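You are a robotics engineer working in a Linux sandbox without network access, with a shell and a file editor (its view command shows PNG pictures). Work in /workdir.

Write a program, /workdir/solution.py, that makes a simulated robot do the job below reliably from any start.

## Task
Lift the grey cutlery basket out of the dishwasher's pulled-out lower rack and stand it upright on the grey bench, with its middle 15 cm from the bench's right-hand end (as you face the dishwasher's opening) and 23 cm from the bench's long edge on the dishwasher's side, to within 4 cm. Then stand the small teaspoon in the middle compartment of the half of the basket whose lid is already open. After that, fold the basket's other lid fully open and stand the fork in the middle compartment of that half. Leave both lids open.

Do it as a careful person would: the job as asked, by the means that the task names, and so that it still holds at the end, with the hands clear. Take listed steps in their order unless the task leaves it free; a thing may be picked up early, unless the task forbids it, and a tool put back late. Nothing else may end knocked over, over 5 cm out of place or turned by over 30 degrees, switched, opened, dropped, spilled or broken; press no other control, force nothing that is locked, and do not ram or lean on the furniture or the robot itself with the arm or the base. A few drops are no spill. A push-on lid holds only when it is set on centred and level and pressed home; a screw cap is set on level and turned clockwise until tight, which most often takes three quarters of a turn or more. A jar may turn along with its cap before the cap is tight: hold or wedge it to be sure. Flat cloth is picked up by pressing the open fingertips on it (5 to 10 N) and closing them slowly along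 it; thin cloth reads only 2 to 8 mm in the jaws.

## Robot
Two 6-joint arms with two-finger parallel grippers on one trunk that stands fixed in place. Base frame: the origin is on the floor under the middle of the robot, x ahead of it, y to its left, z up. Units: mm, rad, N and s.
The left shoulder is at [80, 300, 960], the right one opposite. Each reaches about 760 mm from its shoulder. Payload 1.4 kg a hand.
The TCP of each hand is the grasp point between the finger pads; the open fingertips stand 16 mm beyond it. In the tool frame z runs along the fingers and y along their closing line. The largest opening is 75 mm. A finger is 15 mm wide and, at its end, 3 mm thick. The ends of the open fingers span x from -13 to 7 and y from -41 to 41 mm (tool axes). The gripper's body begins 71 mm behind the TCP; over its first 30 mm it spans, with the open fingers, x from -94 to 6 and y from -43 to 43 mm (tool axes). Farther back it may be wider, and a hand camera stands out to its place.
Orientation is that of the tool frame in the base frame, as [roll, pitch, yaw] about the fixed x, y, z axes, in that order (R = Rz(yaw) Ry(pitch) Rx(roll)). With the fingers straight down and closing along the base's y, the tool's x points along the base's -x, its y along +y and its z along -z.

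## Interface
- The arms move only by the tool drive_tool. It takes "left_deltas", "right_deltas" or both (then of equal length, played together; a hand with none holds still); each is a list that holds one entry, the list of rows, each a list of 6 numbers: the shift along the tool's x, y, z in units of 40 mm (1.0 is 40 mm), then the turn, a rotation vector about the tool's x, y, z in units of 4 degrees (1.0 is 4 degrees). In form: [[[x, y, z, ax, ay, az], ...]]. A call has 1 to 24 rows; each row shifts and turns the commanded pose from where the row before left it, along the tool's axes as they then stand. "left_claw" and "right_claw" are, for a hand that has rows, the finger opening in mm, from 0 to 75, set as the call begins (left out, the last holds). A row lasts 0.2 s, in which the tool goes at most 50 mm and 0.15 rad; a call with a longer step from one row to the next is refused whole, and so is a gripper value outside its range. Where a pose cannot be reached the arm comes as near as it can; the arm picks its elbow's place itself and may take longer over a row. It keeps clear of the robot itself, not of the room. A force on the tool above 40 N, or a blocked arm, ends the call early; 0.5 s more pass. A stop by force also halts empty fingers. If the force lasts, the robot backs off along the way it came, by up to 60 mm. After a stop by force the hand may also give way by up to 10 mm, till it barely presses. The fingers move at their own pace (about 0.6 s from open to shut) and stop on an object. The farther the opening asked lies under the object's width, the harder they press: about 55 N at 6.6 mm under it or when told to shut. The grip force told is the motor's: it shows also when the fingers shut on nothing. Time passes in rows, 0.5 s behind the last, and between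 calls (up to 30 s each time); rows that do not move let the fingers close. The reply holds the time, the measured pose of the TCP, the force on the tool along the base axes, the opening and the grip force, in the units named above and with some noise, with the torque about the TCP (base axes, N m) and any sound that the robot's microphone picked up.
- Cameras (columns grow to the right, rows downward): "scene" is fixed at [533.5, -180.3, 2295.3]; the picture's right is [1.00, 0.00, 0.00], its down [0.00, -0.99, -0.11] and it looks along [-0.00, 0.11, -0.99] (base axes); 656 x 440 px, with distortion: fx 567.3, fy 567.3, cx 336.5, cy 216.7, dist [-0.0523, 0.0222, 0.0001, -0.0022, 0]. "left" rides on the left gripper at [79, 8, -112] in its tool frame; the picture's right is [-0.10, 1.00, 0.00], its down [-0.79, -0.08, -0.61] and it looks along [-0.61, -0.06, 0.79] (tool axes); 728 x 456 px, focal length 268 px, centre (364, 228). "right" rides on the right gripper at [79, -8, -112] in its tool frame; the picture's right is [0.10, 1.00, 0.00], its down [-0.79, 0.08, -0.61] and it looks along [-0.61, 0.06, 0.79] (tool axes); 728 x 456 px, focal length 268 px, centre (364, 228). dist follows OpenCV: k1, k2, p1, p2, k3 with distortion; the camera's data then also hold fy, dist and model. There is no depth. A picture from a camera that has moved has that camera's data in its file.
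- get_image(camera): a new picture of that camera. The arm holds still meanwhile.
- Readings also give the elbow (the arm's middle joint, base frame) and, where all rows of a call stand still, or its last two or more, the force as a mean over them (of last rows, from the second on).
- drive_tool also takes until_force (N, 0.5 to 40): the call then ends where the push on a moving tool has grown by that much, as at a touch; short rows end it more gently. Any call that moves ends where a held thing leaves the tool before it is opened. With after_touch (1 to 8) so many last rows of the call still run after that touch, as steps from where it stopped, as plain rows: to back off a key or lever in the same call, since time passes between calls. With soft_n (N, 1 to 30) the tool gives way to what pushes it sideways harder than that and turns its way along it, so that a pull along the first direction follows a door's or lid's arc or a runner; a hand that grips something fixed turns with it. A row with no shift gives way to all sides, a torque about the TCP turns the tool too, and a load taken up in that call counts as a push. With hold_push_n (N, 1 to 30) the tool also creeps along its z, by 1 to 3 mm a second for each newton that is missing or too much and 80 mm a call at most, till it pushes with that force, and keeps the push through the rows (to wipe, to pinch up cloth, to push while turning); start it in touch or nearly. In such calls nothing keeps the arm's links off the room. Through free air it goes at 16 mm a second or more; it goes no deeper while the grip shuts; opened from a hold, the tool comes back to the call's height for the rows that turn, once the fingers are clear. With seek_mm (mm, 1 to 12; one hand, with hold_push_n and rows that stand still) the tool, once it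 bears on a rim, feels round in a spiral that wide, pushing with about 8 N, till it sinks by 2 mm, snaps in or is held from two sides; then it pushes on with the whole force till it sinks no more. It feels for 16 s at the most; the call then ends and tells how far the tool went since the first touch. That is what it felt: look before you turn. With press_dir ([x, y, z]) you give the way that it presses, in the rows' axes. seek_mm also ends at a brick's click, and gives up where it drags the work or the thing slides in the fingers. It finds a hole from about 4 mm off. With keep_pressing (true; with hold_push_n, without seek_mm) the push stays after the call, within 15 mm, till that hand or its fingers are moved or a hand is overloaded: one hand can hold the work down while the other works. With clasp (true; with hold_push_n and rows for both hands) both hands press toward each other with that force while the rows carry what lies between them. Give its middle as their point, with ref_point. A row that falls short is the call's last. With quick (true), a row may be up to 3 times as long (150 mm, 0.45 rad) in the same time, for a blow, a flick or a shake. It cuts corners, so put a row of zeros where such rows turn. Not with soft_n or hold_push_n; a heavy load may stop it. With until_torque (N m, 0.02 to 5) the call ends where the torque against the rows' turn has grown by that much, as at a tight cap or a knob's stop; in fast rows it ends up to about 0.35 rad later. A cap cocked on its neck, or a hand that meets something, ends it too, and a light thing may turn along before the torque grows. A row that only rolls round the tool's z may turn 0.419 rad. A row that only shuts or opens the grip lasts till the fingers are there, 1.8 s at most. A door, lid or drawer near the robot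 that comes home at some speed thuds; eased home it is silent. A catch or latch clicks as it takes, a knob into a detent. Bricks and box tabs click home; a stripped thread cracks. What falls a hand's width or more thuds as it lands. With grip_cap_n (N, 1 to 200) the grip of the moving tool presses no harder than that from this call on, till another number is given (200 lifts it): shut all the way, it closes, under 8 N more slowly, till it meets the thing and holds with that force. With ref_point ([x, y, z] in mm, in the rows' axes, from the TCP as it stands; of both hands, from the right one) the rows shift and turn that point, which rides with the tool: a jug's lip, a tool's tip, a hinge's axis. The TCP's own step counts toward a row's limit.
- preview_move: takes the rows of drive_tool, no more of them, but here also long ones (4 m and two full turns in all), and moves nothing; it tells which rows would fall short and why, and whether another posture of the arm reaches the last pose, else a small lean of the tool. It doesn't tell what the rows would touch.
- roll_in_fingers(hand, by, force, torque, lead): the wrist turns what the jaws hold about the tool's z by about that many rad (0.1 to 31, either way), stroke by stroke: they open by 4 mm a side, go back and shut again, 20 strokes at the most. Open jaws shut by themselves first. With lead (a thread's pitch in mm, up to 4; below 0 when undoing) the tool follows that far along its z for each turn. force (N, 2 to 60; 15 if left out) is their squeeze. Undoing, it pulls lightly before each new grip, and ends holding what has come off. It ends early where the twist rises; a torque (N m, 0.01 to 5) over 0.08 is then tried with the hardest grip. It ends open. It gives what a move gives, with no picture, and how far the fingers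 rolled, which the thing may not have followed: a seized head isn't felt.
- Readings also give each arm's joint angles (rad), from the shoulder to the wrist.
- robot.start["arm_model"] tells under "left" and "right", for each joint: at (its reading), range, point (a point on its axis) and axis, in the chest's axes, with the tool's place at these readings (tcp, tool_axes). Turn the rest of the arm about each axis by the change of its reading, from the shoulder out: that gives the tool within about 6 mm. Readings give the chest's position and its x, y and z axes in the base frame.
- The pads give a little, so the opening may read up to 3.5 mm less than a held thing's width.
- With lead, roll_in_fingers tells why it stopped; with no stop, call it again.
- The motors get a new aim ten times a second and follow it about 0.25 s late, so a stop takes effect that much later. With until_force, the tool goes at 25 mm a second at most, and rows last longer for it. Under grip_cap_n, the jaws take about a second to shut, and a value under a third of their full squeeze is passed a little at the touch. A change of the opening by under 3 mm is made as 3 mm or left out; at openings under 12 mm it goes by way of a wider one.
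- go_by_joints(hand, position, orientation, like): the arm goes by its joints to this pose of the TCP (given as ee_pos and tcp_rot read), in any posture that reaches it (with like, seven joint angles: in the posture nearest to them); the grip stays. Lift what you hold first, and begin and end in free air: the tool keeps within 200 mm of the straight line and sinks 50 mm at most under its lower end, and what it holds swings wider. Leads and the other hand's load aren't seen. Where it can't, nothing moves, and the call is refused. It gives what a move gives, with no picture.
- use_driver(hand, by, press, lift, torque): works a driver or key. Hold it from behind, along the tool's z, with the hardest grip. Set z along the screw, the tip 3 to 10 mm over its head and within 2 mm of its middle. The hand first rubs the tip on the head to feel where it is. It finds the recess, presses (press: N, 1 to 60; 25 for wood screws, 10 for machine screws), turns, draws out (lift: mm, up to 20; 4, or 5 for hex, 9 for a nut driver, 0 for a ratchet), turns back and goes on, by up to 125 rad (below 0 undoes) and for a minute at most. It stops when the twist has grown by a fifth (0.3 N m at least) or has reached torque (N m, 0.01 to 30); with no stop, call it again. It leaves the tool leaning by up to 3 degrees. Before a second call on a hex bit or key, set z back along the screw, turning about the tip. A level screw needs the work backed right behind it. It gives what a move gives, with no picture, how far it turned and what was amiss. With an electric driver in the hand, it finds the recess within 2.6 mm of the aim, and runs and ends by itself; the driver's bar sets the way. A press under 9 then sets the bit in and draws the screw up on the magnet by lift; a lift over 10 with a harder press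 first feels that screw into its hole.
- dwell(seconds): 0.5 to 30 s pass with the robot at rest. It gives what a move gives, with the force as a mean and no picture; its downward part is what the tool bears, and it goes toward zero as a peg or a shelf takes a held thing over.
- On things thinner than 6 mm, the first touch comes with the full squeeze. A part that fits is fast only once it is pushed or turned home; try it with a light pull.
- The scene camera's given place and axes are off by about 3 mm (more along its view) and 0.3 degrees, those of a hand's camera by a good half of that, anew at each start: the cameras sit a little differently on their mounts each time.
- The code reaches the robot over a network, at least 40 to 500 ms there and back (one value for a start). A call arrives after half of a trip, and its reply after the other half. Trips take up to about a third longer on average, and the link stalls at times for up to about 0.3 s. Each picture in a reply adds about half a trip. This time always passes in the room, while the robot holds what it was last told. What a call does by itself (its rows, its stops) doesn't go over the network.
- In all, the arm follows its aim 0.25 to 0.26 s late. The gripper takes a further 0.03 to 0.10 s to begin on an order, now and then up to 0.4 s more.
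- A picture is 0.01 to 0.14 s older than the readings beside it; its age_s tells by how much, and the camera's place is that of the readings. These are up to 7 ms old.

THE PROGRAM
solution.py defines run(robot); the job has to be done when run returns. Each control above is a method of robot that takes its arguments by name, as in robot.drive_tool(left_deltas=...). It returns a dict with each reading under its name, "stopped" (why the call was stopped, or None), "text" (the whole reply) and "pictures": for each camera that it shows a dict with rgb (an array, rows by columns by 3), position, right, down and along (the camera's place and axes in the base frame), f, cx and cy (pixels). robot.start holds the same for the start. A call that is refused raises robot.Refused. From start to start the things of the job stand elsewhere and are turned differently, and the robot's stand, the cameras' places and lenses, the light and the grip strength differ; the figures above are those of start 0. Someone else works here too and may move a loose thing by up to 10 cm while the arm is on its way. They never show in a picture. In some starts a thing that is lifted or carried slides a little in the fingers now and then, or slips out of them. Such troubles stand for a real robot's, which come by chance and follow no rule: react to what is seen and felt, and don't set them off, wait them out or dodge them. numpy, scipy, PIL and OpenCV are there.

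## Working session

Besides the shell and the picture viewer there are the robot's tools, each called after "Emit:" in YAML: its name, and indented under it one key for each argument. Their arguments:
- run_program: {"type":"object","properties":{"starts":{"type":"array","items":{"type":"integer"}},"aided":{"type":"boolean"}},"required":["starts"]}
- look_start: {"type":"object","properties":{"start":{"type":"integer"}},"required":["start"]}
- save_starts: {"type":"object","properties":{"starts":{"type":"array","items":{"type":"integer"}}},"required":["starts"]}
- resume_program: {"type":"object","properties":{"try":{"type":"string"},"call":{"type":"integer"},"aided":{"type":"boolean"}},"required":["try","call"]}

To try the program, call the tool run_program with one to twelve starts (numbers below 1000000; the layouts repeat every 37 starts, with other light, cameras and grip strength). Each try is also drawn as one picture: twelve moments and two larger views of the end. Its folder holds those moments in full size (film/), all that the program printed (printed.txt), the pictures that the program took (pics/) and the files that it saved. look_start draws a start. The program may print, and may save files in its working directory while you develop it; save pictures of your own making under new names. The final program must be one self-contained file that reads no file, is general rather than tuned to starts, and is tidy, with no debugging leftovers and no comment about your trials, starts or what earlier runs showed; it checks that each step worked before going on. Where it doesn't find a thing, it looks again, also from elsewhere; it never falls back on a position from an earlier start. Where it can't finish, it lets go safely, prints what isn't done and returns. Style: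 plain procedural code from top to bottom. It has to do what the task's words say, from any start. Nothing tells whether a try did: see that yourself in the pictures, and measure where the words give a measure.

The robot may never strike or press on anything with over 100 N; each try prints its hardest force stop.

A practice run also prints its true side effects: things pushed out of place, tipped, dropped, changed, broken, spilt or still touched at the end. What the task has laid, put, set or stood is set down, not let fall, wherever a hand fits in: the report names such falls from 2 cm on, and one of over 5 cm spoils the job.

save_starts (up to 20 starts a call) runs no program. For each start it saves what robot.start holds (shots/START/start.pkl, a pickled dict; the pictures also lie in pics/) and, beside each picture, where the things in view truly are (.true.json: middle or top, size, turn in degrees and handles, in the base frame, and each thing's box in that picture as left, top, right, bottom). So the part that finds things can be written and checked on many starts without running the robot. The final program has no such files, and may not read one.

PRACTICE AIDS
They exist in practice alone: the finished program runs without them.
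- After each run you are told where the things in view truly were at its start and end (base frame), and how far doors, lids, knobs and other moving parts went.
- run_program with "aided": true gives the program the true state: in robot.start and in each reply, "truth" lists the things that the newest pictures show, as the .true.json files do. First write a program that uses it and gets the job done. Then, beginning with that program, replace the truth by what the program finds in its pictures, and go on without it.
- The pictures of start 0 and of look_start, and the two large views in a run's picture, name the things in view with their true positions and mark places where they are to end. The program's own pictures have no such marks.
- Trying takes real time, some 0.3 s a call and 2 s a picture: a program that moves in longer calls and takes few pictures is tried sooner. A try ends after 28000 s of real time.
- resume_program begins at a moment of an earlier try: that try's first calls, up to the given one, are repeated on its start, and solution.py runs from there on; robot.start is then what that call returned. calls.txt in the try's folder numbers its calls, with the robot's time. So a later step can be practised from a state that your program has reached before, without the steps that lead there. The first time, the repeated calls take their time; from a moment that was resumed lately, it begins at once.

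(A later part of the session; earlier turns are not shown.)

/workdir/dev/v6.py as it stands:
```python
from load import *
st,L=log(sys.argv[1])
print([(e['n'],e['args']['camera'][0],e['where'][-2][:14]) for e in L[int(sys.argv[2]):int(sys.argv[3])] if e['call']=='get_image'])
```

Emit:
run_program:
  starts: [0,8,13]
  aided: true

```text
start 0: the program ran to its end; ended at 481 s after 253 calls; force stops 0; side effects: none; picture: runs/018_start0/film.png
truly, at the start (base frame, mm): cutlery basket middle [696.0, -236.0, 946.0], turned 165.0 degrees; loading bench top [1000.0, 85.0, 710.0], turned -180.0 degrees; teaspoon middle [428.0, 250.0, 717.0], turned -57.0 degrees; right basket lid middle [649.0, -224.0, 965.0], turned to -0.0 degrees (shut 0.0, open 86.0); fork middle [223.0, 226.0, 721.0], turned 66.0 degrees; basket middle right well top [659.0, -226.0, 840.0], turned 165.0 degrees; steel dishwasher lower rack middle [710.0, -292.0, 880.0], slid to 525.0 (shut 0.0, open 525.0); left basket lid middle [710.0, -240.0, 1001.0], turned to 86.0 degrees (shut 0.0, open 86.0); steel dishwasher door middle [717.0, -266.0, 764.0], turned to 90.0 degrees (shut 0.0, open 90.0)
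truly, at the end (base frame, mm): cutlery basket middle [333.0, -41.0, 819.0], turned -104.0 degrees; loading bench top [1000.0, 85.0, 710.0], turned -180.0 degrees; teaspoon middle [326.0, -8.0, 780.0], turned 17.0 degrees; basket middle left well top [342.0, -3.0, 713.0], turned -104.0 degrees; right basket lid middle [329.0, -55.0, 874.0], turned to 86.0 degrees (shut 0.0, open 86.0); fork middle [331.0, -75.0, 810.0], turned -101.0 degrees; basket middle right well top [324.0, -79.0, 713.0], turned -104.0 degrees; left basket lid middle [337.0, -26.0, 874.0], turned to 86.0 degrees (shut 0.0, open 86.0)
truly, parts that move: right basket lid turns from 0 (shut) to 86 (open) degrees: -0 at the start, -0 to 86 on the way, 86 at the end; steel dishwasher lower rack slides from 0 (shut) to 525 (open) mm: 525 at the start, 525 to 525 on the way, 525 at the end; left basket lid turns from 0 (shut) to 86 (open) degrees: 86 at the start, 81.9 to 86 on the way, 86 at the end; steel dishwasher door turns from 0 (shut) to 90 (open) degrees: 90 at the start, 90 to 90 on the way, 90 at the end; steel dishwasher tablet cover slides from 0 (shut) to 66 (open) mm: 66 at the start, 66 to 66 on the way, 66 at the end; steel dishwasher cover release key slides from 0 (shut) to 2 (open) mm: -0 at the start, -0 to -0 on the way, -0 at the end
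2381445995641
fork tracked [282.3 291.5 714.9] 114.16402640752875 0.24971679569642902
171 touch r t 317.0 p [313.4 232.9 736.9] err [3.1 3.8 5.5] [ 0.8 -0.5 -0. ] F [-0.1, 0.6, 1.8] open 49.9
Setback: the right hand does not hold the fork: it is 0.0 mm open
   at call 172 t 318.8 ['stand_piece', 'pick_up', 'take_hold', 'check_grip']
find fork [285.4 289.8 710. ] {'fork': array([283.1, 290. ])}
basket off by [-0.6 12.8  0. ]
fork options 13r56/-72 13r56/-56 13r64/-72 13r64/-56 11r74/-56 10r56/-72u 10r48/-72u 10r56/-56u 10r48/-56u [ -7.5 -13.5  -7.1 -12.6 -15.1   3.5  -1.6  16.2  11. ]
fork seen [283.  296.7 714.4] 113.82841740579207
Setback: the fork cannot be taken that way
   at call 185 t 358.1 ['stand_piece', 'pick_up']
basket off by [-0.6 12.9  0. ]
fork options 13r56/-72 13r56/-56 13r64/-72 13r64/-56 11r74/-56 10r56/-72u 10r48/-72u 10r56/-56u 10r48/-56u [  -9.5  -15.3   -8.9  -14.3 -205.2    9.9    4.7  -19.4   17.4]
fork seen [283.4 296.8 715.5] 113.78291315174319
fork tracked [284.4 291.2 714.1] 113.90009863596917 0.23843638950380985
210 touch r t 403.0 p [313.7 230.5 724.8] err [ 1.5  1.9 14.2] [ 0.8 -0.   0.2] F [-6.9, -7.8, 2.9] open 49.9
sits [-65.4  -5.1  11.1] [-68.4   0.   14.6] 9.9
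in hand 0.0 [0. 0. 0.] [-0. -0. -0.] tip [0. 0. 0.]
in hand 0.0 [0. 0. 0.] [-0. -0. -0.] tip [0. 0. 0.]
basket seen [-4.6  2.2 -0.2] [   74.9   -77.  22476.6]
in hand 0.0 [0. 0. 0.] [-0.  0.  0.] tip [ 0. -0.  0.]
in hand 0.0 [0. 0. 0.] [-0.  0.  0.] tip [ 0. -0.  0.]
basket seen [-0.4  2.8 -3.1] [   86.9   -99.1 22430.3]
standing 9.561737060546875 [ 53.5   0.  175.9]
basket seen [ 2.8 -1.6  5.2] [   66.8  -121.  22359.8]
227 foot [ 57.7   1.7 135.5] r t 435.2 p [ 317.4  -87.7 1013.4] err [-0.5  0.8  0.6] [-0.1 -0.2  0.5] F [-1.4, 0.9, 0.2] open 9.9
229 foot [58.3  1.9 99.1] r t 437.8 p [318.5 -88.4 977. ] err [ 0.6  0.1 -0.8] [-0.1  0.2 -0.1] F [-1.6, 1.2, 0.8] open 9.9
230 foot [57.8  2.3 60. ] r t 439.6 p [319.5 -87.9 937.9] err [1.6 0.5 0.1] [-0.1  0.4 -0. ] F [-0.7, 0.2, 0.9] open 9.9
231 foot [57.8  2.7 24.6] r t 441.2 p [319.5 -88.1 902.6] err [ 1.6  0.3 -0.3] [-0.1  0.3 -0. ] F [-1.2, 0.0, 3.9] open 9.9
237 touch [49.6  4.6  7.5] r t 447.3 p [321.3 -85.1 885.5] err [3.3 3.4 6.7] [ 1.5 -0.4  0.4] F [0.0, -0.2, 4.7] open 9.9
basket off by [-0.6 13.   0. ]
basket seen [1.3 6.2 2.6] [   51.6   -70.2 22444.7]
lids [83.5 83.5]
basket off by [-0.6 13.   0. ]
basket seen [0.1 0.6 2.1] [   71.6   -31.4 22458.2]
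lids [83.5 91. ]
basket off by [-0.6 12.9  0. ]
Done.

start 8: the program ran to its end; ended at 560 s after 326 calls; force stops 0; side effects: none; picture: runs/018_start8/film.png
truly, at the start (base frame, mm): cutlery basket middle [696.0, -236.0, 946.0], turned 165.0 degrees; loading bench top [1000.0, 85.0, 710.0], turned -180.0 degrees; teaspoon middle [559.0, 200.0, 717.0], turned 11.0 degrees; basket middle left well top [734.0, -246.0, 840.0], turned 165.0 degrees; right basket lid middle [649.0, -224.0, 965.0], turned to -0.0 degrees (shut 0.0, open 86.0); fork middle [334.0, 124.0, 721.0], turned 3.0 degrees; basket middle right well top [659.0, -226.0, 840.0], turned 165.0 degrees; steel dishwasher lower rack middle [710.0, -292.0, 880.0], slid to 525.0 (shut 0.0, open 525.0); left basket lid middle [710.0, -240.0, 1001.0], turned to 86.0 degrees (shut 0.0, open 86.0); steel dishwasher door middle [717.0, -266.0, 764.0], turned to 90.0 degrees (shut 0.0, open 90.0)
truly, at the end (base frame, mm): cutlery basket middle [331.0, -46.0, 819.0], turned -105.0 degrees; loading bench top [1000.0, 85.0, 710.0], turned -180.0 degrees; teaspoon middle [354.0, -19.0, 780.0], turned 131.0 degrees; basket middle left well top [341.0, -8.0, 713.0], turned -105.0 degrees; right basket lid middle [328.0, -60.0, 874.0], turned to 86.0 degrees (shut 0.0, open 86.0); fork middle [323.0, -77.0, 810.0], turned -113.0 degrees; basket middle right well top [322.0, -83.0, 713.0], turned -105.0 degrees; left basket lid middle [335.0, -32.0, 874.0], turned to 86.0 degrees (shut 0.0, open 86.0)
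truly, parts that move: right basket lid turns from 0 (shut) to 86 (open) degrees: -0 at the start, -0 to 86 on the way, 86 at the end; steel dishwasher lower rack slides from 0 (shut) to 525 (open) mm: 525 at the start, 525 to 525 on the way, 525 at the end; left basket lid turns from 0 (shut) to 86 (open) degrees: 86 at the start, 84.6 to 86 on the way, 86 at the end; steel dishwasher door turns from 0 (shut) to 90 (open) degrees: 90 at the start, 90 to 90 on the way, 90 at the end; steel dishwasher tablet cover slides from 0 (shut) to 66 (open) mm: 66 at the start, 66 to 66 on the way, 66 at the end; steel dishwasher cover release key slides from 0 (shut) to 2 (open) mm: -0 at the start, -0 to -0 on the way, -0 at the end
84
228 touch l t 397.3 p [358.4 207.  727.6] err [-0.2 -0.2  5.2] [-0.1  0.1 -0.1] F [-2.4, 0.3, 6.9] open 50.0
sits [-31.    0.9  15.3] [-31.   0.  16.] 8.2
in hand 0.85 [ 3.5 -0.5 -0.1] [ 0.2 -0.  -0.3] tip [ 3.5 -1.  -0. ]
in hand 0.88 [ 4.  -0.3 -1.1] [ 0.1 -2.4  0.2] tip [ 3.  -0.1  2.9]
basket off by [ 1.   5.8 -0. ]
fork options 13r56/-72 13r56/-56 13r74/-56 13r64/-72 13r64/-56 10r56/-72u 9r56/-56u 9r48/-72u 9r48/-56u [-21.6  -5.7  18.3  -2.6  13.2 -24.7  -8.8 -31.2 -15.3]
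fork seen [366.9 144.2 712.5] -4.330361863501039
fork tracked [361.8 141.9 712.4] -5.153829831273651 0.13487958730890034
Setback: the fork is not where it was
   at call 257 t 444.0 ['stand_piece', 'pick_up']
find fork [372.2 138.4 710. ] {'fork': array([373.6, 135.5])}
basket off by [ 0.8  5.7 -0. ]
fork options 13r56/-72 13r56/-56 13r74/-56 13r64/-72 13r64/-56 10r56/-72u 9r56/-56u 9r48/-72u 9r48/-56u [-25.4  -9.5  16.8  -6.2   9.6 -28.5 -12.5 -35.  -19.1]
fork seen [368.1 141.8 710.7] -3.9593629234614007
fork tracked [361.9 143.6 712.2] -3.2578637263122645 0.2422151888503551
283 touch r t 493.9 p [305.3 149.2 726.4] err [0.3 2.4 6.1] [ 0.5  0.1 -0.4] F [-2.2, -5.4, 3.8] open 49.6
sits [-56.7   4.9  14.5] [-57.    0.   18.1] 9.5
in hand 0.57 [1.6 0.6 0.2] [-0.1  0.1  0.3] tip [1.6 1.2 0. ]
in hand 0.64 [ 2.   1.  -2.3] [2.3 1.2 0.4] tip [ 2.5  0.9 -4.3]
basket seen [-1.   0.4  3.1] [   45.4  -204.  22332.4]
in hand 0.6 [-0.6  0.4 -0.1] [-0.2 -0.   0. ] tip [-0.6  0.6 -0.1]
in hand 0.64 [ 1.2  0.2 -7.6] [0.3 4.6 0.1] tip [  2.5   0.3 -15.4]
standing 12.5689697265625 [ 50.5  -4.6 162.5]
basket seen None [   34.7   -62.2 22422.3]
301 foot [ 58.   -3.  132.2] r t 519.6 p [ 313.   -93.1 1000.7] err [-0.7  0.6  0.1] [-0.4  0.5  0.4] F [0.6, -2.3, 3.3] open 9.5
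303 foot [56.6 -0.5 97.2] r t 521.7 p [314.2 -94.  965.7] err [ 0.5 -0.3  0.1] [ 0.2 -0.  -0.1] F [-2.4, 2.3, 0.2] open 9.5
304 foot [57.8 -1.9 56.2] r t 523.3 p [313.3 -94.1 924.7] err [-0.4 -0.4 -0.9] [-0.   0.4 -0. ] F [-0.6, 0.1, 3.2] open 9.5
305 foot [57.6 -1.1 20.7] r t 524.7 p [314.  -94.1 889.2] err [ 0.4 -0.4 -1.4] [-0.   0.4 -0.1] F [-0.5, -0.4, 3.0] open 9.5
311 touch [49.3  4.4  4.7] r t 529.4 p [316.9 -90.9 873.2] err [3.2 2.8 6.6] [ 1.2 -1.3  0.8] F [-0.2, -0.3, 4.7] open 9.5
basket off by [ 1.   5.8 -0. ]
basket seen [-0.8 -2.  -2.5] [   78.1   -83.  22464. ]
lids [85.8 85. ]
basket off by [ 1.   5.8 -0. ]
basket seen [ 3.5 -0.6  3.6] [   71.4    50.3 22561.2]
lids [85.8 88.8]
basket off by [ 0.7  5.7 -0. ]
Done.

start 13: the program ran to its end; ended at 644 s after 260 calls; force stops 0; side effects: none; picture: runs/018_start13/film.png
truly, at the start (base frame, mm): cutlery basket middle [696.0, -286.0, 946.0], turned 165.0 degrees; loading bench top [1000.0, 35.0, 710.0], turned -180.0 degrees; teaspoon middle [599.0, 150.0, 717.0], turned 82.0 degrees; right basket lid middle [649.0, -274.0, 965.0], turned to -0.0 degrees (shut 0.0, open 86.0); fork middle [289.0, 130.0, 721.0], turned -168.0 degrees; basket middle right well top [659.0, -276.0, 840.0], turned 165.0 degrees; steel dishwasher lower rack middle [710.0, -342.0, 880.0], slid to 525.0 (shut 0.0, open 525.0); left basket lid middle [710.0, -290.0, 1001.0], turned to 86.0 degrees (shut 0.0, open 86.0); steel dishwasher door middle [717.0, -316.0, 764.0], turned to 90.0 degrees (shut 0.0, open 90.0)
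truly, at the end (base frame, mm): cutlery basket middle [331.0, -92.0, 819.0], turned -104.0 degrees; loading bench top [1000.0, 35.0, 710.0], turned -180.0 degrees; teaspoon middle [409.0, 188.0, 715.0], turned 84.0 degrees; basket middle left well top [341.0, -54.0, 713.0], turned -104.0 degrees; right basket lid middle [319.0, -139.0, 838.0], turned to -0.0 degrees (shut 0.0, open 86.0); fork middle [289.0, 130.0, 721.0], turned -168.0 degrees; left basket lid middle [335.0, -78.0, 874.0], turned to 86.0 degrees (shut 0.0, open 86.0)
truly, parts that move: right basket lid turns from 0 (shut) to 86 (open) degrees: -0 at the start, -0 to -0 on the way, -0 at the end; steel dishwasher lower rack slides from 0 (shut) to 525 (open) mm: 525 at the start, 525 to 525 on the way, 525 at the end; left basket lid turns from 0 (shut) to 86 (open) degrees: 86 at the start, 82.8 to 86 on the way, 86 at the end; steel dishwasher door turns from 0 (shut) to 90 (open) degrees: 90 at the start, 90 to 90 on the way, 90 at the end; steel dishwasher tablet cover slides from 0 (shut) to 66 (open) mm: 66 at the start, 66 to 66 on the way, 66 at the end; steel dishwasher cover release key slides from 0 (shut) to 2 (open) mm: -0 at the start, -0 to -0 on the way, -0 at the end; front cup shelf turns from 0 (shut) to 95 (open) degrees: -0 at the start, -0 to -0 on the way, -0 at the end; steel dishwasher programme dial turns from 0 (shut) to 135 (open) degrees: 90 at the start, 90 to 90 on the way, 90 at the end
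 517.9 ['stand_piece']
find teaspoon [409.8 190.1 710. ] {'teaspoon': array([403.9, 183.5])}
basket off by [-0.3  6.6 -0. ]
teaspoon options 11l56/-48 11l64/-48 [-35.1 -26.1]
relay teaspoon -7.51837158203125 left [438.8 225.4 710. ] -79.90000000000003 [ 0.  0. -1.] 14.999999999999998
Setback: the teaspoon is out of reach
   at call 240 t 543.6 ['stand_piece']
find teaspoon [409.9 190.2 710. ] {'teaspoon': array([403.4, 184.4])}
basket off by [-0.3  6.6  0. ]
teaspoon options 11l56/-48 11l64/-48 [-35.7 -25.5]
relay teaspoon -4.296546936035156 left [493.9 180.5 710. ] -119.90000000000002 [-0.6  0.  -0.8] 0.0
Setback: the teaspoon is out of reach
   at call 245 t 565.8 ['stand_piece']
find teaspoon [408.9 189.5 710. ] {'teaspoon': array([404.2, 184.7])}
basket off by [-0.1  6.5  0. ]
teaspoon options 11l56/-48 11l64/-48 [-36.1 -25. ]
relay teaspoon -6.412353515625 left [438.8 225.4 710. ] -79.90000000000003 [ 0.1  0.  -1. ] 0.0
Setback: the teaspoon is out of reach
   at call 250 t 591.5 ['stand_piece']
find teaspoon [405.7 184.8 710. ] {'teaspoon': array([404.4, 184.5])}
basket off by [-0.3  6.6  0. ]
teaspoon options 11l56/-48 11l64/-48 [-36.1 -25.1]
relay teaspoon -8.07220458984375 left [438.8 225.4 710. ] -79.90000000000003 [ 0.  0. -1.] 0.0
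Setback: the teaspoon is out of reach
   at call 255 t 616.5 ['stand_piece']
find teaspoon [409.2 188.9 710. ] {'teaspoon': array([404.5, 183.8])}
basket off by [-0.5  6.6 -0. ]
teaspoon options 11l56/-48 11l64/-48 [-35.5 -25.7]
relay teaspoon -7.92657470703125 left [408.7 270.3 710. ] -79.90000000000003 [-0.3  0.  -1. ] 0.0
Setback: the teaspoon is out of reach
   at call 260 t 643.5 ['stand_piece']
Traceback (most recent call last):
  File "solution.py", line 1666, in run
    try: _run(_Spy(robot))
         ~~~~^^^^^^^^^^^^^
  File "solution.py", line 1634, in run
    while steps and attempt(*steps[0][1:]):
                    ~~~~~~~^^^^^^^^^^^^^^^
  File "solution.py", line 1615, in attempt
    _note(trouble)  #D
    ~~~~~^^^^^^^^^
  File "solution.py", line 1663, in _note
    if not isinstance(trouble, (Setback, WORLD['robot'].Refused)) or _SEEN.count(_SEEN[-1]) >= 5: raise trouble
                                                                                                  ^^^^^^^^^^^^^
  File "solution.py", line 1611, in attempt
    step(*args)
    ~~~~^^^^^^^
  File "solution.py", line 1570, in stand_piece
    raise Setback('the %s is out of reach' % name)
<run_path>.Setback: the teaspoon is out of reach
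```

```bash
cd /workdir; cut -c1-200 runs/018_start13/printed.txt | sed 's/\(\.[0-9][0-9]\)[0-9]*/\1/g' | head -120
```

```text
find teaspoon [600.9 153.2 710. ] {'teaspoon': array([598. , 147.5])}
find fork [289.9 130.5 710. ] {'fork': array([279.1, 123.6])}
basket off by [ 364.9 -186.9  127.2]
stand [332.3 -85.8 710. ] -104.9 worth 22.38 24.03 7
room for teaspoon 34.0 34.0
room for fork 40.0 40.0
carry right [-57.   0.   0.] 1.0 6.0 [332.3 -85.8 710. ] -104.9 23.25
basket seen [-2.6  0.7 -0.7] [   67.2  -117.1 22304.8]
29 lifted r t 81.4 p [ 694.7 -284.9 1217.7] err [  4.8  -0.4 -32. ] [-0.1  5.   0.1] F [-8.4, 0.1, -5.7] open 13.4
32 foot miss [ -5.2  -2.7 205.5] r t 95.2 p [ 341.   -69.9 1127.6] err [  4.7   1.1 -11.4] [-1.   2.6 -0.7] F [0.3, -1.1, 0.5] open 13.4
held miss [ 6.2 -0.3 -0. ] 0.60
34 foot miss [ -5.8  -3.2 189.5] r t 97.4 p [ 335.2  -70.5 1111.6] err [  4.9   0.3 -12.3] [-1.   2.8 -0.9] F [4.3, -0.7, 0.3] open 13.4
35 foot miss [ -9.5  -3.1 132.1] r t 99.1 p [ 331.5  -70.3 1054.3] err [  1.3   0.5 -10.6] [-1.   2.8 -0.9] F [-0.9, 0.5, 1.8] open 13.4
held miss [ 2.6 -0.6  0. ] 0.04
37 foot miss [-9.6 -3.  77.1] r t 101.5 p [328.3 -69.5 999.2] err [ 0.7  0.7 -8.9] [-1.   2.7 -0.7] F [1.0, -2.3, 1.9] open 13.4
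38 foot miss [-9.4 -2.8 31.1] r t 103.2 p [328.6 -69.3 953.3] err [ 1.   0.9 -8.1] [-1.   2.7 -0.8] F [-0.3, -1.3, 0.3] open 13.4
47 touch r t 113.4 p [328.6 -68.  932.1] err [1.  2.3 6.7] [ 0.6 -1.5 -0.1] F [-2.8, -1.3, 6.9] open 13.4
48 righted r t 115.5 p [324.2 -88.9 929.2] err [ 2.4  3.3 11.2] [ 1.2 -2.   0.4] F [1.1, 2.1, 3.9] open 13.4
50 let go r t 118.6 p [323.8 -87.8 930.1] err [-0.4  1.1  0.9] [0.1 0.3 0.2] F [-0.1, 0.0, -1.9] open 36.5
basket off by [-0.1  6.6  0. ]
basket off by [-0.5  6.6 -0. ]
basket seen [-4.9 -2.3  0.5] [   51.4    44.  22541.7]
lids [ 1. 88.]
basket off by [-0.5  6.6  0. ]
teaspoon options 11l56/-48 11l64/-48 [-205.2 -205.2]
relay teaspoon 34.0 left [453.7 255.4 710. ] -74.90 [-0.4  0.  -0.9] 14.99
teaspoon seen [600.  146.1 706.1] 81.39
teaspoon tracked [597.6 147.6 707.3] 80.96 0.48
78 touch l t 177.4 p [593.6 122.7 724.9] err [ 0.9 -1.5  8.9] [-0.7  0.  -0.2] F [-10.7, 1.3, 5.6] open 49.8
Setback: the left hand does not hold the teaspoon: it is 1.8 mm open
   at call 79 t 179.3 ['stand_piece', 'pick_up', 'take_hold', 'check_grip']
find teaspoon [609.  151.7 710. ] {'teaspoon': array([604.9, 147.4])}
basket off by [-0.5  6.6 -0. ]
teaspoon options 11l56/-48 11l64/-48 [-205.2 -205.2]
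relay teaspoon 26.92 left [273.7 285.1 710. ] -119.90 [-0.7  0.  -0.7] 29.99
teaspoon seen [603.  147.8 705.7] 69.88
teaspoon tracked [603.7 148.7 704.8] 70.39 0.21
108 touch l t 246.6 p [596.5 135.4 723.2] err [4.6 0.3 9.8] [-0.1 -0.5  0.4] F [-13.1, 2.6, 5.7] open 49.9
Setback: the left hand does not hold the teaspoon: it is 1.6 mm open
   at call 109 t 248.7 ['stand_piece', 'pick_up', 'take_hold', 'check_grip']
find teaspoon [608.4 153.  710. ] {'teaspoon': array([605.9, 152.8])}
basket off by [-0.6  6.7 -0. ]
teaspoon options 11l56/-48 11l64/-48 [-205.2 -205.2]
relay teaspoon 26.92 left [273.7 285.1 710. ] -119.90 [-0.7  0.  -0.7] 29.99
teaspoon seen [601.9 148.8 706.3] 74.56
teaspoon tracked [602.5 151.  706.7] 75.16 0.24
137 touch l t 313.6 p [593.5 136.4 723.1] err [1.5 0.1 7.9] [-0.5 -0.1  0.1] F [-12.0, 2.6, 7.1] open 49.8
Setback: the left hand does not hold the teaspoon: it is 1.8 mm open
   at call 138 t 315.5 ['stand_piece', 'pick_up', 'take_hold', 'check_grip']
find teaspoon [603.8 155.  710. ] {'teaspoon': array([600.2, 151.9])}
basket off by [-0.4  6.6  0. ]
teaspoon options 11l56/-48 11l64/-48 [-205.2 -205.2]
relay teaspoon 34.0 left [438.7 285.4 710. ] -69.89 [-0.6  0.  -0.8] 14.99
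teaspoon seen [601.2 147.7 709.4] 81.82
teaspoon tracked [598.6 150.1 708.7] 83.34 0.51
166 touch l t 379.6 p [599.9 127.6 724.7] err [ 5.4 -1.1 15.1] [-0.4 -1.1  0. ] F [-8.3, 0.5, 3.4] open 49.8
sits [-21.9  -7.1  17. ] [-21.8   1.7  18.9] 6.2
in hand 0.0 [0. 0. 0.] [ 0.  0. -0.] tip [0. 0. 0.]
in hand 0.0 [0. 0. 0.] [ 0.  0. -0.] tip [0. 0. 0.]
basket off by [-0.4  6.6  0. ]
teaspoon options 11l56/-48 11l64/-48 [30. 30.]
teaspoon seen [438.1 281.5 708.6] -73.57
teaspoon tracked [439.2 282.6 708. ] -73.84 0.40
207 touch l t 445.1 p [426.8 335.6 723.9] err [2.8 0.7 7. ] [-0.5 -0.2  0.4] F [-5.5, -2.2, 6.2] open 50.1
sits [-53.2   3.   15.9] [-54.5   0.   18.9] 7.5
in hand 0.66 [ 2.4  1.5 -0.5] [0.6 0.2 0.9] tip [ 2.4  2.5 -0.7]
in hand 0.7 [ 4.   2.  -2.7] [3.8 1.4 0.8] tip [ 4.2  2.5 -4.4]
basket seen [-5.6  0.6  1.1] [   60.2    11.4 22547.2]
Setback: the left hand does not hold the teaspoon: it is 0.6 mm open
   at call 216 t 466.0 ['stand_piece', 'put_in_basket', 'sight_held_piece', 'check_grip']
find teaspoon [290.  130.5 710. ] {'fork': array([278.4, 124.8])}
find teaspoon [314.  120.1 710. ] {'fork': array([281.9, 125.8])}
find teaspoon [534.  120.5 710. ] {'fork': array([302.2, 128.5])}
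find teaspoon [533.7 290.5 710. ] {}
find teaspoon [ 314.6 -249.9  710. ] {}
find teaspoon [ 534.6 -249.5  710. ] {}
Setback: the teaspoon is not to be seen on the bench
   at call 233 t 517.9 ['stand_piece']
find teaspoon [409.8 190.1 710. ] {'teaspoon': array([403.9, 183.5])}
basket off by [-0.3  6.6 -0. ]
teaspoon options 11l56/-48 11l64/-48 [-35.1 -26.1]
relay teaspoon -7.51 left [438.8 225.4 710. ] -79.90 [ 0.  0. -1.] 14.99
Setback: the teaspoon is out of reach
   at call 240 t 543.6 ['stand_piece']
find teaspoon [409.9 190.2 710. ] {'teaspoon': array([403.4, 184.4])}
basket off by [-0.3  6.6  0. ]
teaspoon options 11l56/-48 11l64/-48 [-35.7 -25.5]
relay teaspoon -4.29 left [493.9 180.5 710. ] -119.90 [-0.6  0.  -0.8] 0.0
Setback: the teaspoon is out of reach
   at call 245 t 565.8 ['stand_piece']
find teaspoon [408.9 189.5 710. ] {'teaspoon': array([404.2, 184.7])}
basket off by [-0.1  6.5  0. ]
teaspoon options 11l56/-48 11l64/-48 [-36.1 -25. ]
relay teaspoon -6.41 left [438.8 225.4 710. ] -79.90 [ 0.1  0.  -1. ] 0.0
Setback: the teaspoon is out of reach
   at call 250 t 591.5 ['stand_piece']
find teaspoon [405.7 184.8 710. ] {'teaspoon': array([404.4, 184.5])}
basket off by [-0.3  6.6  0. ]
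teaspoon options 11l56/-48 11l64/-48 [-36.1 -25.1]
relay teaspoon -8.07 left [438.8 225.4 710. ] -79.90 [ 0.  0. -1.] 0.0
Setback: the teaspoon is out of reach
   at call 255 t 616.5 ['stand_piece']
find teaspoon [409.2 188.9 710. ] {'teaspoon': array([404.5, 183.8])}
basket off by [-0.5  6.6 -0. ]
teaspoon options 11l56/-48 11l64/-48 [-35.5 -25.7]
relay teaspoon -7.92 left [408.7 270.3 710. ] -79.90 [-0.3  0.  -1. ] 0.0
Setback: the teaspoon is out of reach
   at call 260 t 643.5 ['stand_piece']
Traceback (most recent call last):
  File "solution.py", line 1666, in run
    try: _run(_Spy(robot))
         ~~~~^^^^^^^^^^^^^
  File "solution.py", line 1634, in run
    while steps and attempt(*steps[0][1:]):
                    ~~~~~~~^^^^^^^^^^^^^^^
  File "solution.py", line 1615, in attempt
    _note(trouble)  #D
    ~~~~~^^^^^^^^^
  File "solution.py", line 1663, in _note
    if not isinstance(trouble, (Setback, WORLD['robot'].Refused)) or _SEEN.count(_SEEN[-1]) >= 5: raise trouble
```

```bash
cd /workdir && cut -c1-200 runs/018_start0/printed.txt | sed 's/\(\.[0-9][0-9]\)[0-9]*/\1/g' | head -90; echo ======; cut -c1-200 runs/018_start8/printed.txt | sed 's/\(\.[0-9][0-9]\)[0-9]*/\1/g' | head -100
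```

```text
find teaspoon [427.4 248.5 710. ] {'teaspoon': array([430.4, 244. ])}
find fork [222.7 224.4 710. ] {'fork': array([219.3, 223.5])}
basket off by [ 364.4 -184.3  127.1]
stand [331.  -34.9 710. ] -104.9 worth 21.46 21.46 7
room for teaspoon 40.0 40.0
room for fork 13.97 13.97
carry right [-56.8  -5.    0. ] 1.0 6.0 [331.  -34.9 710. ] -104.9 22.62
basket seen [ 0.3 -1.1  2.4] [   63.3   -90.9 22335.6]
26 lifted r t 67.8 p [ 695.2 -237.6 1220.5] err [  4.4  -0.4 -32.3] [-1.   4.7  0.1] F [-13.0, -1.7, -9.5] open 13.5
29 foot miss [ -4.7  -4.9 208.3] r t 80.8 p [ 337.4  -20.3 1130.6] err [  1.9  -0.1 -11.7] [-1.3  1.7 -0.4] F [0.6, -0.7, -0.3] open 13.5
held miss [ 2.8 -3.1  0. ] -0.36
31 foot miss [ -3.3  -5.1 191.4] r t 82.4 p [ 335.1  -17.6 1113.7] err [  2.5  -0.6 -10.9] [-1.2  1.5 -0.4] F [0.2, -0.6, -0.5] open 13.5
32 foot miss [ -4.6  -5.5 130.6] r t 84.2 p [ 333.4  -18.  1052.9] err [  0.8  -0.9 -10.8] [-1.3  1.4 -0.4] F [0.1, -0.9, 1.4] open 13.5
held miss [-0.2 -0.4  0. ] 0.05
34 foot miss [-4.7 -5.3 76.4] r t 86.2 p [333.5 -17.3 998.7] err [  0.6  -0.6 -10. ] [-1.3  1.4 -0.2] F [0.1, -1.0, 0.1] open 13.5
35 foot miss [-5.5 -5.6 30.4] r t 87.8 p [332.7 -17.7 952.7] err [ -0.1  -1.  -10.1] [-1.3  1.4 -0.2] F [-0.3, -0.3, 0.3] open 13.5
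44 touch r t 96.7 p [333.7 -16.6 929.9] err [0.9 0.1 3.1] [ 0.3 -1.1 -0. ] F [0.0, -1.2, 3.9] open 13.5
45 righted r t 98.7 p [330.2 -36.  927.5] err [3.2 2.7 8. ] [ 1.1 -1.6  0.3] F [0.6, 2.1, 2.0] open 13.5
47 let go r t 101.4 p [329.7 -35.4 928. ] err [-0.5  0.6  0.5] [-0.  -0.   0.1] F [-0.2, -0.1, 1.9] open 36.4
basket off by [-0.5 12.8  0.1]
basket off by [-0.5 12.9  0.1]
basket seen [-0.8 -2.3  1.5] [   53.5    38.4 22566.5]
lids [ 1.8 89.5]
basket off by [-0.5 12.8  0.1]
teaspoon options 11l56/-48 11l64/-48 [27.4 17.8]
teaspoon seen [429.4 248.2 711.6] -55.65
teaspoon tracked [428.5 248.4 713.4] -54.60 0.20
70 touch l t 145.0 p [398.4 292.6 727.4] err [ 1.5 -0.2  5.2] [-1.  -0.4 -0. ] F [-3.6, 0.0, 6.0] open 49.9
sits [-52.4   4.1  13.9] [-54.5   0.   18.9] 7.8
in hand 0.57 [ 1.9 -3.4 -0.1] [ 0.4 -0.  -3.2] tip [ 1.8 -7.4 -0.1]
in hand 0.57 [ 1.9 -3.3  0.6] [ 1.4 -2.3 -3.6] tip [ 1.4 -7.9  3.4]
basket seen [-1.   0.7  0.7] [   69.9    13.4 22482. ]
in hand 0.42 [ 0.2  0.8 -0. ] [-0.4  0.1  0.2] tip [ 0.3  1.  -0.1]
in hand 0.47 [ 2.   0.6 -2.7] [-1.   1.8  0.2] tip [ 2.2  1.  -4.9]
basket seen [-0.9 -3.9 -0.8] [   59.7    22.3 22610.2]
standing 11.75 [-50.1  -5.3 136. ]
basket seen [ 1.7  3.  -0.4] [   65.8    35.8 22583.1]
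87 foot [-38.2   1.8 134.9] l t 172.7 p [338.6   9.4 971. ] err [-0.3 -0.2  0.4] [ 0.1 -0.1 -0.1] F [4.6, -1.6, 0.3] open 7.8
89 foot [-37.6   0.7  99.2] l t 175.4 p [337.8   8.9 935.2] err [-1.2 -0.7 -0.3] [ 0.1  0.  -0. ] F [-7.6, 3.3, -0.5] open 7.8
90 foot [-37.4   0.9  60.7] l t 177.3 p [338.1   8.7 896.7] err [-0.9 -0.9  1.2] [ 0.1  0.  -0. ] F [-2.0, 1.5, 1.8] open 7.8
91 foot [-38.    1.1  24.8] l t 178.8 p [338.7   9.3 860.9] err [-0.3 -0.3  0.4] [0.1 0.1 0. ] F [2.1, -0.9, 1.4] open 7.8
98 touch [-35.5   1.3   2.1] l t 185.7 p [338.1   7.5 838. ] err [-0.9 -2.1  5.5] [-0.2  0.   0. ] F [1.3, 0.6, 4.0] open 7.8
basket off by [-0.7 12.9  0.1]
basket seen [-0.9 -1.2 -1.9] [   78.1   -98.3 22407.1]
lids [ 0.2 83.5]
lid plan 41.61 right [-52.7   3.5 -21.4]
111 swept r t 216.2 p [321.1 -70.5 913.2] err [-0.3  0.  -1.9] [ 0.  -0.4  0.3] F [-2.3, -1.1, 1.9] open 0.0
basket off by [-0.6 12.9  0. ]
basket seen [-0.8 -0.1 -1.7] [   61.7   -95.5 22479.5]
lids [89.5 83.5]
basket off by [-0.5 12.9  0. ]
fork options 13r56/-72 13r56/-56 13r64/-72 13r64/-56 11r74/-56 10r56/-72u 10r48/-72u 10r56/-56u 10r48/-56u [-206.7 -208.1 -205.9 -207.3 -207.4  -43.8  -38.5  -43.8  -38.5]
relay fork 13.97 left [287.4 287.  710. ] 120.09 [-0.6  0.  -0.8] 0.0
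fork seen [219.4 222.4 707.8] 66.20
fork tracked [220.1 222.  707.7] 65.97 0.49
138 touch l t 265.3 p [213.5 202.4 727.6] err [2.2 0.  7. ] [-0.3  0.7  0.3] F [-0.4, 0.9, 10.4] open 49.9
sits [-20.4  -1.4  19.9] [-21.5   0.   18.9] 14.6
in hand 0.56 [ 1.9 -1.3  0.2] [0.1 0.2 0.6] tip [ 2.  -0.4 -0.1]
in hand 0.55 [ 4.1 -1.2 -2.3] [0.2 8.4 0.4] tip [  6.1  -0.5 -16.7]
basket off by [-0.5 12.9  0. ]
fork options 13r56/-72 13r56/-56 13r64/-72 13r64/-56 11r74/-56 10r56/-72u 10r48/-72u 10r56/-56u 10r48/-56u [   9.3    6.9   15.3   13.6 -205.2 -205.2   12.6 -205.2   24.1]
fork seen [285.5 294.3 716.5] 114.32
fork tracked [282.3 291.5 714.9] 114.16 0.24
171 touch r t 317.0 p [313.4 232.9 736.9] err [3.1 3.8 5.5] [ 0.8 -0.5 -0. ] F [-0.1, 0.6, 1.8] open 49.9
Setback: the right hand does not hold the fork: it is 0.0 mm open
   at call 172 t 318.8 ['stand_piece', 'pick_up', 'take_hold', 'check_grip']
find fork [285.4 289.8 710. ] {'fork': array([283.1, 290. ])}
basket off by [-0.6 12.8  0. ]
fork options 13r56/-72 13r56/-56 13r64/-72 13r64/-56 11r74/-56 10r56/-72u 10r48/-72u 10r56/-56u 10r48/-56u [ -7.5 -13.5  -7.1 -12.6 -15.1   3.5  -1.6  16.2  11. ]
fork seen [283.  296.7 714.4] 113.82
Setback: the fork cannot be taken that way
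   at call 185 t 358.1 ['stand_piece', 'pick_up']
basket off by [-0.6 12.9  0. ]
fork options 13r56/-72 13r56/-56 13r64/-72 13r64/-56 11r74/-56 10r56/-72u 10r48/-72u 10r56/-56u 10r48/-56u [  -9.5  -15.3   -8.9  -14.3 -205.2    9.9    4.7  -19.4   17.4]
fork seen [283.4 296.8 715.5] 113.78
fork tracked [284.4 291.2 714.1] 113.90 0.23
210 touch r t 403.0 p [313.7 230.5 724.8] err [ 1.5  1.9 14.2] [ 0.8 -0.   0.2] F [-6.9, -7.8, 2.9] open 49.9
sits [-65.4  -5.1  11.1] [-68.4   0.   14.6] 9.9
in hand 0.0 [0. 0. 0.] [-0. -0. -0.] tip [0. 0. 0.]
in hand 0.0 [0. 0. 0.] [-0. -0. -0.] tip [0. 0. 0.]
basket seen [-4.6  2.2 -0.2] [   74.9   -77.  22476.6]
in hand 0.0 [0. 0. 0.] [-0.  0.  0.] tip [ 0. -0.  0.]
in hand 0.0 [0. 0. 0.] [-0.  0.  0.] tip [ 0. -0.  0.]
basket seen [-0.4  2.8 -3.1] [   86.9   -99.1 22430.3]
standing 9.56 [ 53.5   0.  175.9]
basket seen [ 2.8 -1.6  5.2] [   66.8  -121.  22359.8]
227 foot [ 57.7   1.7 135.5] r t 435.2 p [ 317.4  -87.7 1013.4] err [-0.5  0.8  0.6] [-0.1 -0.2  0.5] F [-1.4, 0.9, 0.2] open 9.9
229 foot [58.3  1.9 99.1] r t 437.8 p [318.5 -88.4 977. ] err [ 0.6  0.1 -0.8] [-0.1  0.2 -0.1] F [-1.6, 1.2, 0.8] open 9.9
230 foot [57.8  2.3 60. ] r t 439.6 p [319.5 -87.9 937.9] err [1.6 0.5 0.1] [-0.1  0.4 -0. ] F [-0.7, 0.2, 0.9] open 9.9
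231 foot [57.8  2.7 24.6] r t 441.2 p [319.5 -88.1 902.6] err [ 1.6  0.3 -0.3] [-0.1  0.3 -0. ] F [-1.2, 0.0, 3.9] open 9.9
======
find teaspoon [561.2 198.2 710. ] {'teaspoon': array([570.9, 197.5])}
find fork [334.2 122.2 710. ] {'fork': array([336.9, 119.3])}
basket off by [ 364.7 -187.6  127.2]
stand [329.6 -42.4 710. ] -105.19 worth 22.38 23.97 7
room for teaspoon 16.34 16.34
room for fork 40.0 4.32
early relay fork 40.0 left [342.4 177.6 710. ] -120.2 [-0.1  0.  -1. ] 0.0
fork seen [339.6 123.3 713.3] 2.44
fork tracked [338.1 122.3 715.3] 2.56 0.31
28 touch l t 61.2 p [309.6 120.6 730.6] err [ 0.2 -0.4  8.1] [-0.2 -0.3  0.1] F [-1.3, 2.0, 6.8] open 50.0
sits [-27.7  -2.5  15.4] [-28.7   0.   17.2] 8.2
in hand 0.53 [ 0.2 -0.2 -0.4] [-0.4 -0.   0.7] tip [ 0.2  1.2 -0.4]
in hand 0.71 [ 0.3 -0.2  2.7] [ 1.2 -5.7  0.8] tip [-2.3  0.6 12.3]
carry right [-56.8  -5.    0. ] 1.0 6.0 [329.6 -42.4 710. ] -105.19 22.73
basket seen [0.7 0.4 1.7] [   73.5  -123.  22333.8]
54 lifted r t 101.6 p [ 694.3 -237.9 1215.7] err [  4.4   0.5 -36.5] [-1.1  5.3  0. ] F [-12.9, -0.7, -9.3] open 13.4
57 foot miss [ -4.7  -4.5 208.3] r t 112.9 p [ 337.3  -27.6 1130.5] err [  3.2   0.1 -13. ] [-1.3  2.  -0.9] F [1.2, -0.1, 0.8] open 13.4
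held miss [ 4.   0.9 -0. ] 0.09
59 foot miss [ -5.7  -4.5 189.8] r t 114.0 p [ 332.8  -28.6 1112. ] err [  2.5   0.1 -13.7] [-1.3  2.2 -0.9] F [2.8, -0.2, -0.8] open 13.4
60 foot miss [ -7.1  -5.3 131.6] r t 115.4 p [ 331.3  -28.7 1053.7] err [  1.    0.1 -12.7] [-1.5  2.1 -1. ] F [0.4, -0.9, 0.2] open 13.4
held miss [ 0.1 -0.6 -0. ] 0.14
62 foot miss [-7.3 -5.4 75.6] r t 116.9 p [330.1 -28.3 997.8] err [ -0.1  -0.1 -12.6] [-1.4  1.9 -0.8] F [2.5, -1.3, 0.4] open 13.4
63 foot miss [-8.4 -5.8 31. ] r t 118.3 p [329.5 -28.8 953.1] err [ -0.7  -0.5 -12.3] [-1.4  2.  -0.8] F [0.3, -1.2, 0.1] open 13.4
73 touch r t 126.0 p [331.  -28.  928.9] err [0.8 0.2 3.5] [ 0.4 -0.9 -0.4] F [-3.0, -2.2, 6.5] open 13.4
74 righted r t 127.8 p [327.5 -46.5 927. ] err [3.3 3.7 8.9] [ 1.  -1.4 -0.2] F [0.3, 2.4, 5.7] open 13.4
76 let go r t 130.2 p [327.9 -45.7 928.7] err [0.4 0.8 1.7] [ 0.5 -0.4 -0.1] F [-0.4, -1.0, 2.4] open 36.4
basket off by [0.6 5.4 0. ]
basket off by [0.7 5.5 0. ]
basket seen [ 2.9 -1.3  2.3] [   60.5    26.2 22485. ]
lids [ 1.8 87.2]
basket off by [0.6 5.5 0. ]
teaspoon options 11l56/-48 10l64/-48 [-122.  -120.4]
relay teaspoon 16.34 left [557.6 241.8 710. ] -75.20 [ 0.1  0.  -1. ] 0.0
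teaspoon seen [576.6 197.2 708.4] 11.36
teaspoon tracked [580.5 198.8 709.8] 11.44 0.41
98 touch l t 173.4 p [546.4 192.4 732.1] err [-1.6  0.2  7.9] [-0.1  0.5 -0.2] F [-8.4, 0.6, 5.4] open 50.0
sits [-32.8   0.8  22.5] [-33.2   0.   16.4] 6.3
in hand 0.0 [0. 0. 0.] [ 0. -0.  0.] tip [0. 0. 0.]
in hand 0.0 [0. 0. 0.] [ 0. -0.  0.] tip [0. 0. 0.]
basket off by [0.9 5.5 0. ]
teaspoon options 11l56/-48 10l64/-48 [30. 30.]
teaspoon seen [557.3 249.  713. ] -73.80
teaspoon tracked [556.  251.  714.6] -74.60 0.10
Setback: the teaspoon is not where it was
   at call 127 t 211.3 ['stand_piece', 'pick_up']
find teaspoon [549.4 250.5 710. ] {'teaspoon': array([558. , 252.6])}
basket off by [0.5 5.6 0. ]
teaspoon options 11l56/-48 10l64/-48 [30. 30.]
teaspoon seen [554.  254.  720.9] -74.83
teaspoon tracked [554.1 255.9 721.3] -74.22 0.16
Setback: the teaspoon is not where it was
   at call 140 t 244.6 ['stand_piece', 'pick_up']
find teaspoon [549.4 250.5 710. ] {'teaspoon': array([558. , 252.8])}
basket off by [0.6 5.7 0. ]
teaspoon options 11l56/-48 10l64/-48 [30. 30.]
teaspoon seen [558.6 249.3 713.8] -72.48
teaspoon tracked [557.2 250.2 714.4] -74.14 0.37
161 touch l t 286.3 p [543.1 303.9 730.1] err [0.8 1.3 6.8] [-0.2 -0.3  0.2] F [-7.0, -2.3, 5.3] open 50.2
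sits [-55.4   2.   15.6] [-54.5   0.   18.9] 7.8
in hand 0.63 [ 3.6 -0.9 -0. ] [ 0.1 -0.1 -0.5] tip [ 3.5 -1.5  0.1]
in hand 0.62 [ 1.4 -1.   3.4] [ 0.4 -2.5 -0.7] tip [ 1.  -1.9  6.4]
basket seen [8.1 5.  2.3] [   68.8   -28.2 22602.3]
in hand 0.43 [-8.1  0.5 -0.6] [ 0.3  0.2 -0.8] tip [-8.1 -0.6 -0.8]
in hand 0.47 [-6.3  0.7 -3.9] [ 0.5  3.2 -0.4] tip [-5.9  0.2 -7.8]
basket seen [-0.7 -1.9 -3.7] [   70.1    26.3 22541.4]
standing 11.53 [-51.3   2.2 136.4]
basket seen [1.3 0.2 2.2] [   66.1    -0.3 22518.2]
179 foot [-52.   -2.4 139.8] l t 313.5 p [355.3   6.4 970.9] err [-0.8  0.5 -1.2] [-0.   0.5 -0. ] F [-3.7, 1.0, -2.0] open 7.5
180 foot [-52.3  -0.9 107.2] l t 314.9 p [356.6   6.4 938.3] err [0.5 0.4 1.2] [-0.1  0.3  0. ] F [-0.1, -1.4, 1.4] open 7.5
181 foot [-52.2  -1.4  66.7] l t 316.2 p [356.3   6.4 897.8] err [0.2 0.4 0.7] [-0.1  0.4  0.2] F [1.7, -1.4, 2.1] open 7.5
182 foot [-51.8  -0.9  33. ] l t 317.6 p [356.8   5.7 864.1] err [ 0.7 -0.3  2. ] [-0.1  0.4  0.2] F [1.9, -0.6, 1.4] open 7.5
190 touch [-48.9  -0.    6.6] l t 323.8 p [357.    3.8 837.7] err [ 0.9 -2.2  7.6] [-0.7  0.4 -0. ] F [0.8, -0.8, 3.5] open 7.5
basket off by [1.  5.6 0. ]
basket seen [-2.3 -3.3 -1. ] [   75.5  -121.  22453. ]
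lids [-1.2 85. ]
lid plan 36.12 right [-52.7   3.5 -21.4]
208 swept r t 355.4 p [319.4 -79.7 914.8] err [-0.4 -0.7 -1.1] [-0.5  0.2 -0.1] F [-2.7, -2.1, 2.8] open 0.0
basket off by [ 0.9  5.9 -0. ]
basket seen [-2.3 -2.6 -1. ] [   59.7   -95.1 22478. ]
lids [87.2 85. ]
basket off by [ 0.8  5.7 -0. ]
fork options 13r56/-72 13r56/-56 13r74/-56 13r64/-72 13r64/-56 10r56/-72u 9r56/-56u 9r48/-72u 9r48/-56u [-205.2 -205.2 -205.2 -205.2 -205.2 -205.2 -205.2 -205.2 -205.2]
relay fork 19.30 left [377.2 137.5 710. ] -5.19 [ 0.  0. -1.] 0.0
fork seen [339.7 178.9 715. ] -120.96
fork tracked [342.8 180.6 712.5] -120.67 0.43
228 touch l t 397.3 p [358.4 207.  727.6] err [-0.2 -0.2  5.2] [-0.1  0.1 -0.1] F [-2.4, 0.3, 6.9] open 50.0
sits [-31.    0.9  15.3] [-31.   0.  16.] 8.2
in hand 0.85 [ 3.5 -0.5 -0.1] [ 0.2 -0.  -0.3] tip [ 3.5 -1.  -0. ]
in hand 0.88 [ 4.  -0.3 -1.1] [ 0.1 -2.4  0.2] tip [ 3.  -0.1  2.9]
basket off by [ 1.   5.8 -0. ]
fork options 13r56/-72 13r56/-56 13r74/-56 13r64/-72 13r64/-56 10r56/-72u 9r56/-56u 9r48/-72u 9r48/-56u [-21.6  -5.7  18.3  -2.6  13.2 -24.7  -8.8 -31.2 -15.3]
fork seen [366.9 144.2 712.5] -4.33
fork tracked [361.8 141.9 712.4] -5.15 0.13
Setback: the fork is not where it was
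   at call 257 t 444.0 ['stand_piece', 'pick_up']
find fork [372.2 138.4 710. ] {'fork': array([373.6, 135.5])}
basket off by [ 0.8  5.7 -0. ]
fork options 13r56/-72 13r56/-56 13r74/-56 13r64/-72 13r64/-56 10r56/-72u 9r56/-56u 9r48/-72u 9r48/-56u [-25.4  -9.5  16.8  -6.2   9.6 -28.5 -12.5 -35.  -19.1]
fork seen [368.1 141.8 710.7] -3.95
fork tracked [361.9 143.6 712.2] -3.25 0.24
```

```bash
cd /workdir && export OMP_NUM_THREADS=1 OPENBLAS_NUM_THREADS=1 && cat dev/v5.py | head -50; python3 dev/v6.py 18:13 60 260
```

```text
from load import *
# v5.py RUN:call,call ... : montage of the pictures of these calls with overlays
ims=[];sc=float(sys.argv[1]);cols=int(sys.argv[2])
for a in sys.argv[3:]:
    run,calls=a.split('/');st,L=log(run)
    for n in map(int,calls.split(',')):
        k=n-1;c=logged_cam(L,k);im=bgr(c['rgb'],sc,0.7);W=c['world']
        if 'basket' in W: draw_basket(im,c,W['basket'],sc)
        if c['name']!='scene' and c['arm'][c['name']]['holds'] in CUTLERY:
            A=c['arm'][c['name']];dots(im,c,apply(c['tool']@inv(A['grip']),outline_of(A['holds'])[0][::3]),(0,255,255),sc)
        for nm,p in W['lying'].items(): dots(im,c,apply(p,outline_of(nm)[0][::3]),(255,255,0),sc)
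        cv2.putText(im,'%s %d %s'%(run,n,'/'.join(c['e']['where'][-3:-1])),(4,14),0,.5,(0,255,255));ims.append(im)
cv2.imwrite('/workdir/view/a.png',grid(ims,cols))
[(62, 'l', 'look_from'), (70, 'l', 'pick_up'), (84, 's', 'look_from_abov'), (87, 'l', 'look_from'), (90, 's', 'look_from_abov'), (93, 'l', 'look_from'), (98, 'l', 'pick_up'), (114, 's', 'look_from_abov'), (116, 'l', 'look_from'), (118, 's', 'look_from_abov'), (121, 'l', 'look_from'), (129, 'l', 'pick_up'), (143, 's', 'look_from_abov'), (145, 'l', 'look_from'), (147, 's', 'look_from_abov'), (150, 'l', 'look_from'), (154, 'l', 'pick_up'), (172, 'l', 'sight_held_pie'), (189, 's', 'look_from_abov'), (192, 'l', 'look_from'), (197, 'l', 'pick_up'), (211, 'l', 'sight_held_pie'), (214, 'l', 'look_from'), (219, 's', 'look_from_abov'), (221, 'l', 'look_from'), (223, 'l', 'look_from'), (225, 'l', 'look_from'), (228, 'l', 'look_from'), (231, 'r', 'look_from'), (233, 'r', 'look_from'), (236, 's', 'look_from_abov'), (238, 'l', 'look_from'), (240, 's', 'look_from_abov'), (241, 's', 'look_from_abov'), (243, 'l', 'look_from'), (245, 's', 'look_from_abov'), (246, 's', 'look_from_abov'), (248, 'l', 'look_from'), (250, 's', 'look_from_abov'), (251, 's', 'look_from_abov'), (253, 'l', 'look_from'), (255, 's', 'look_from_abov'), (256, 's', 'look_from_abov'), (258, 'l', 'look_from'), (260, 's', 'look_from_abov')]
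```

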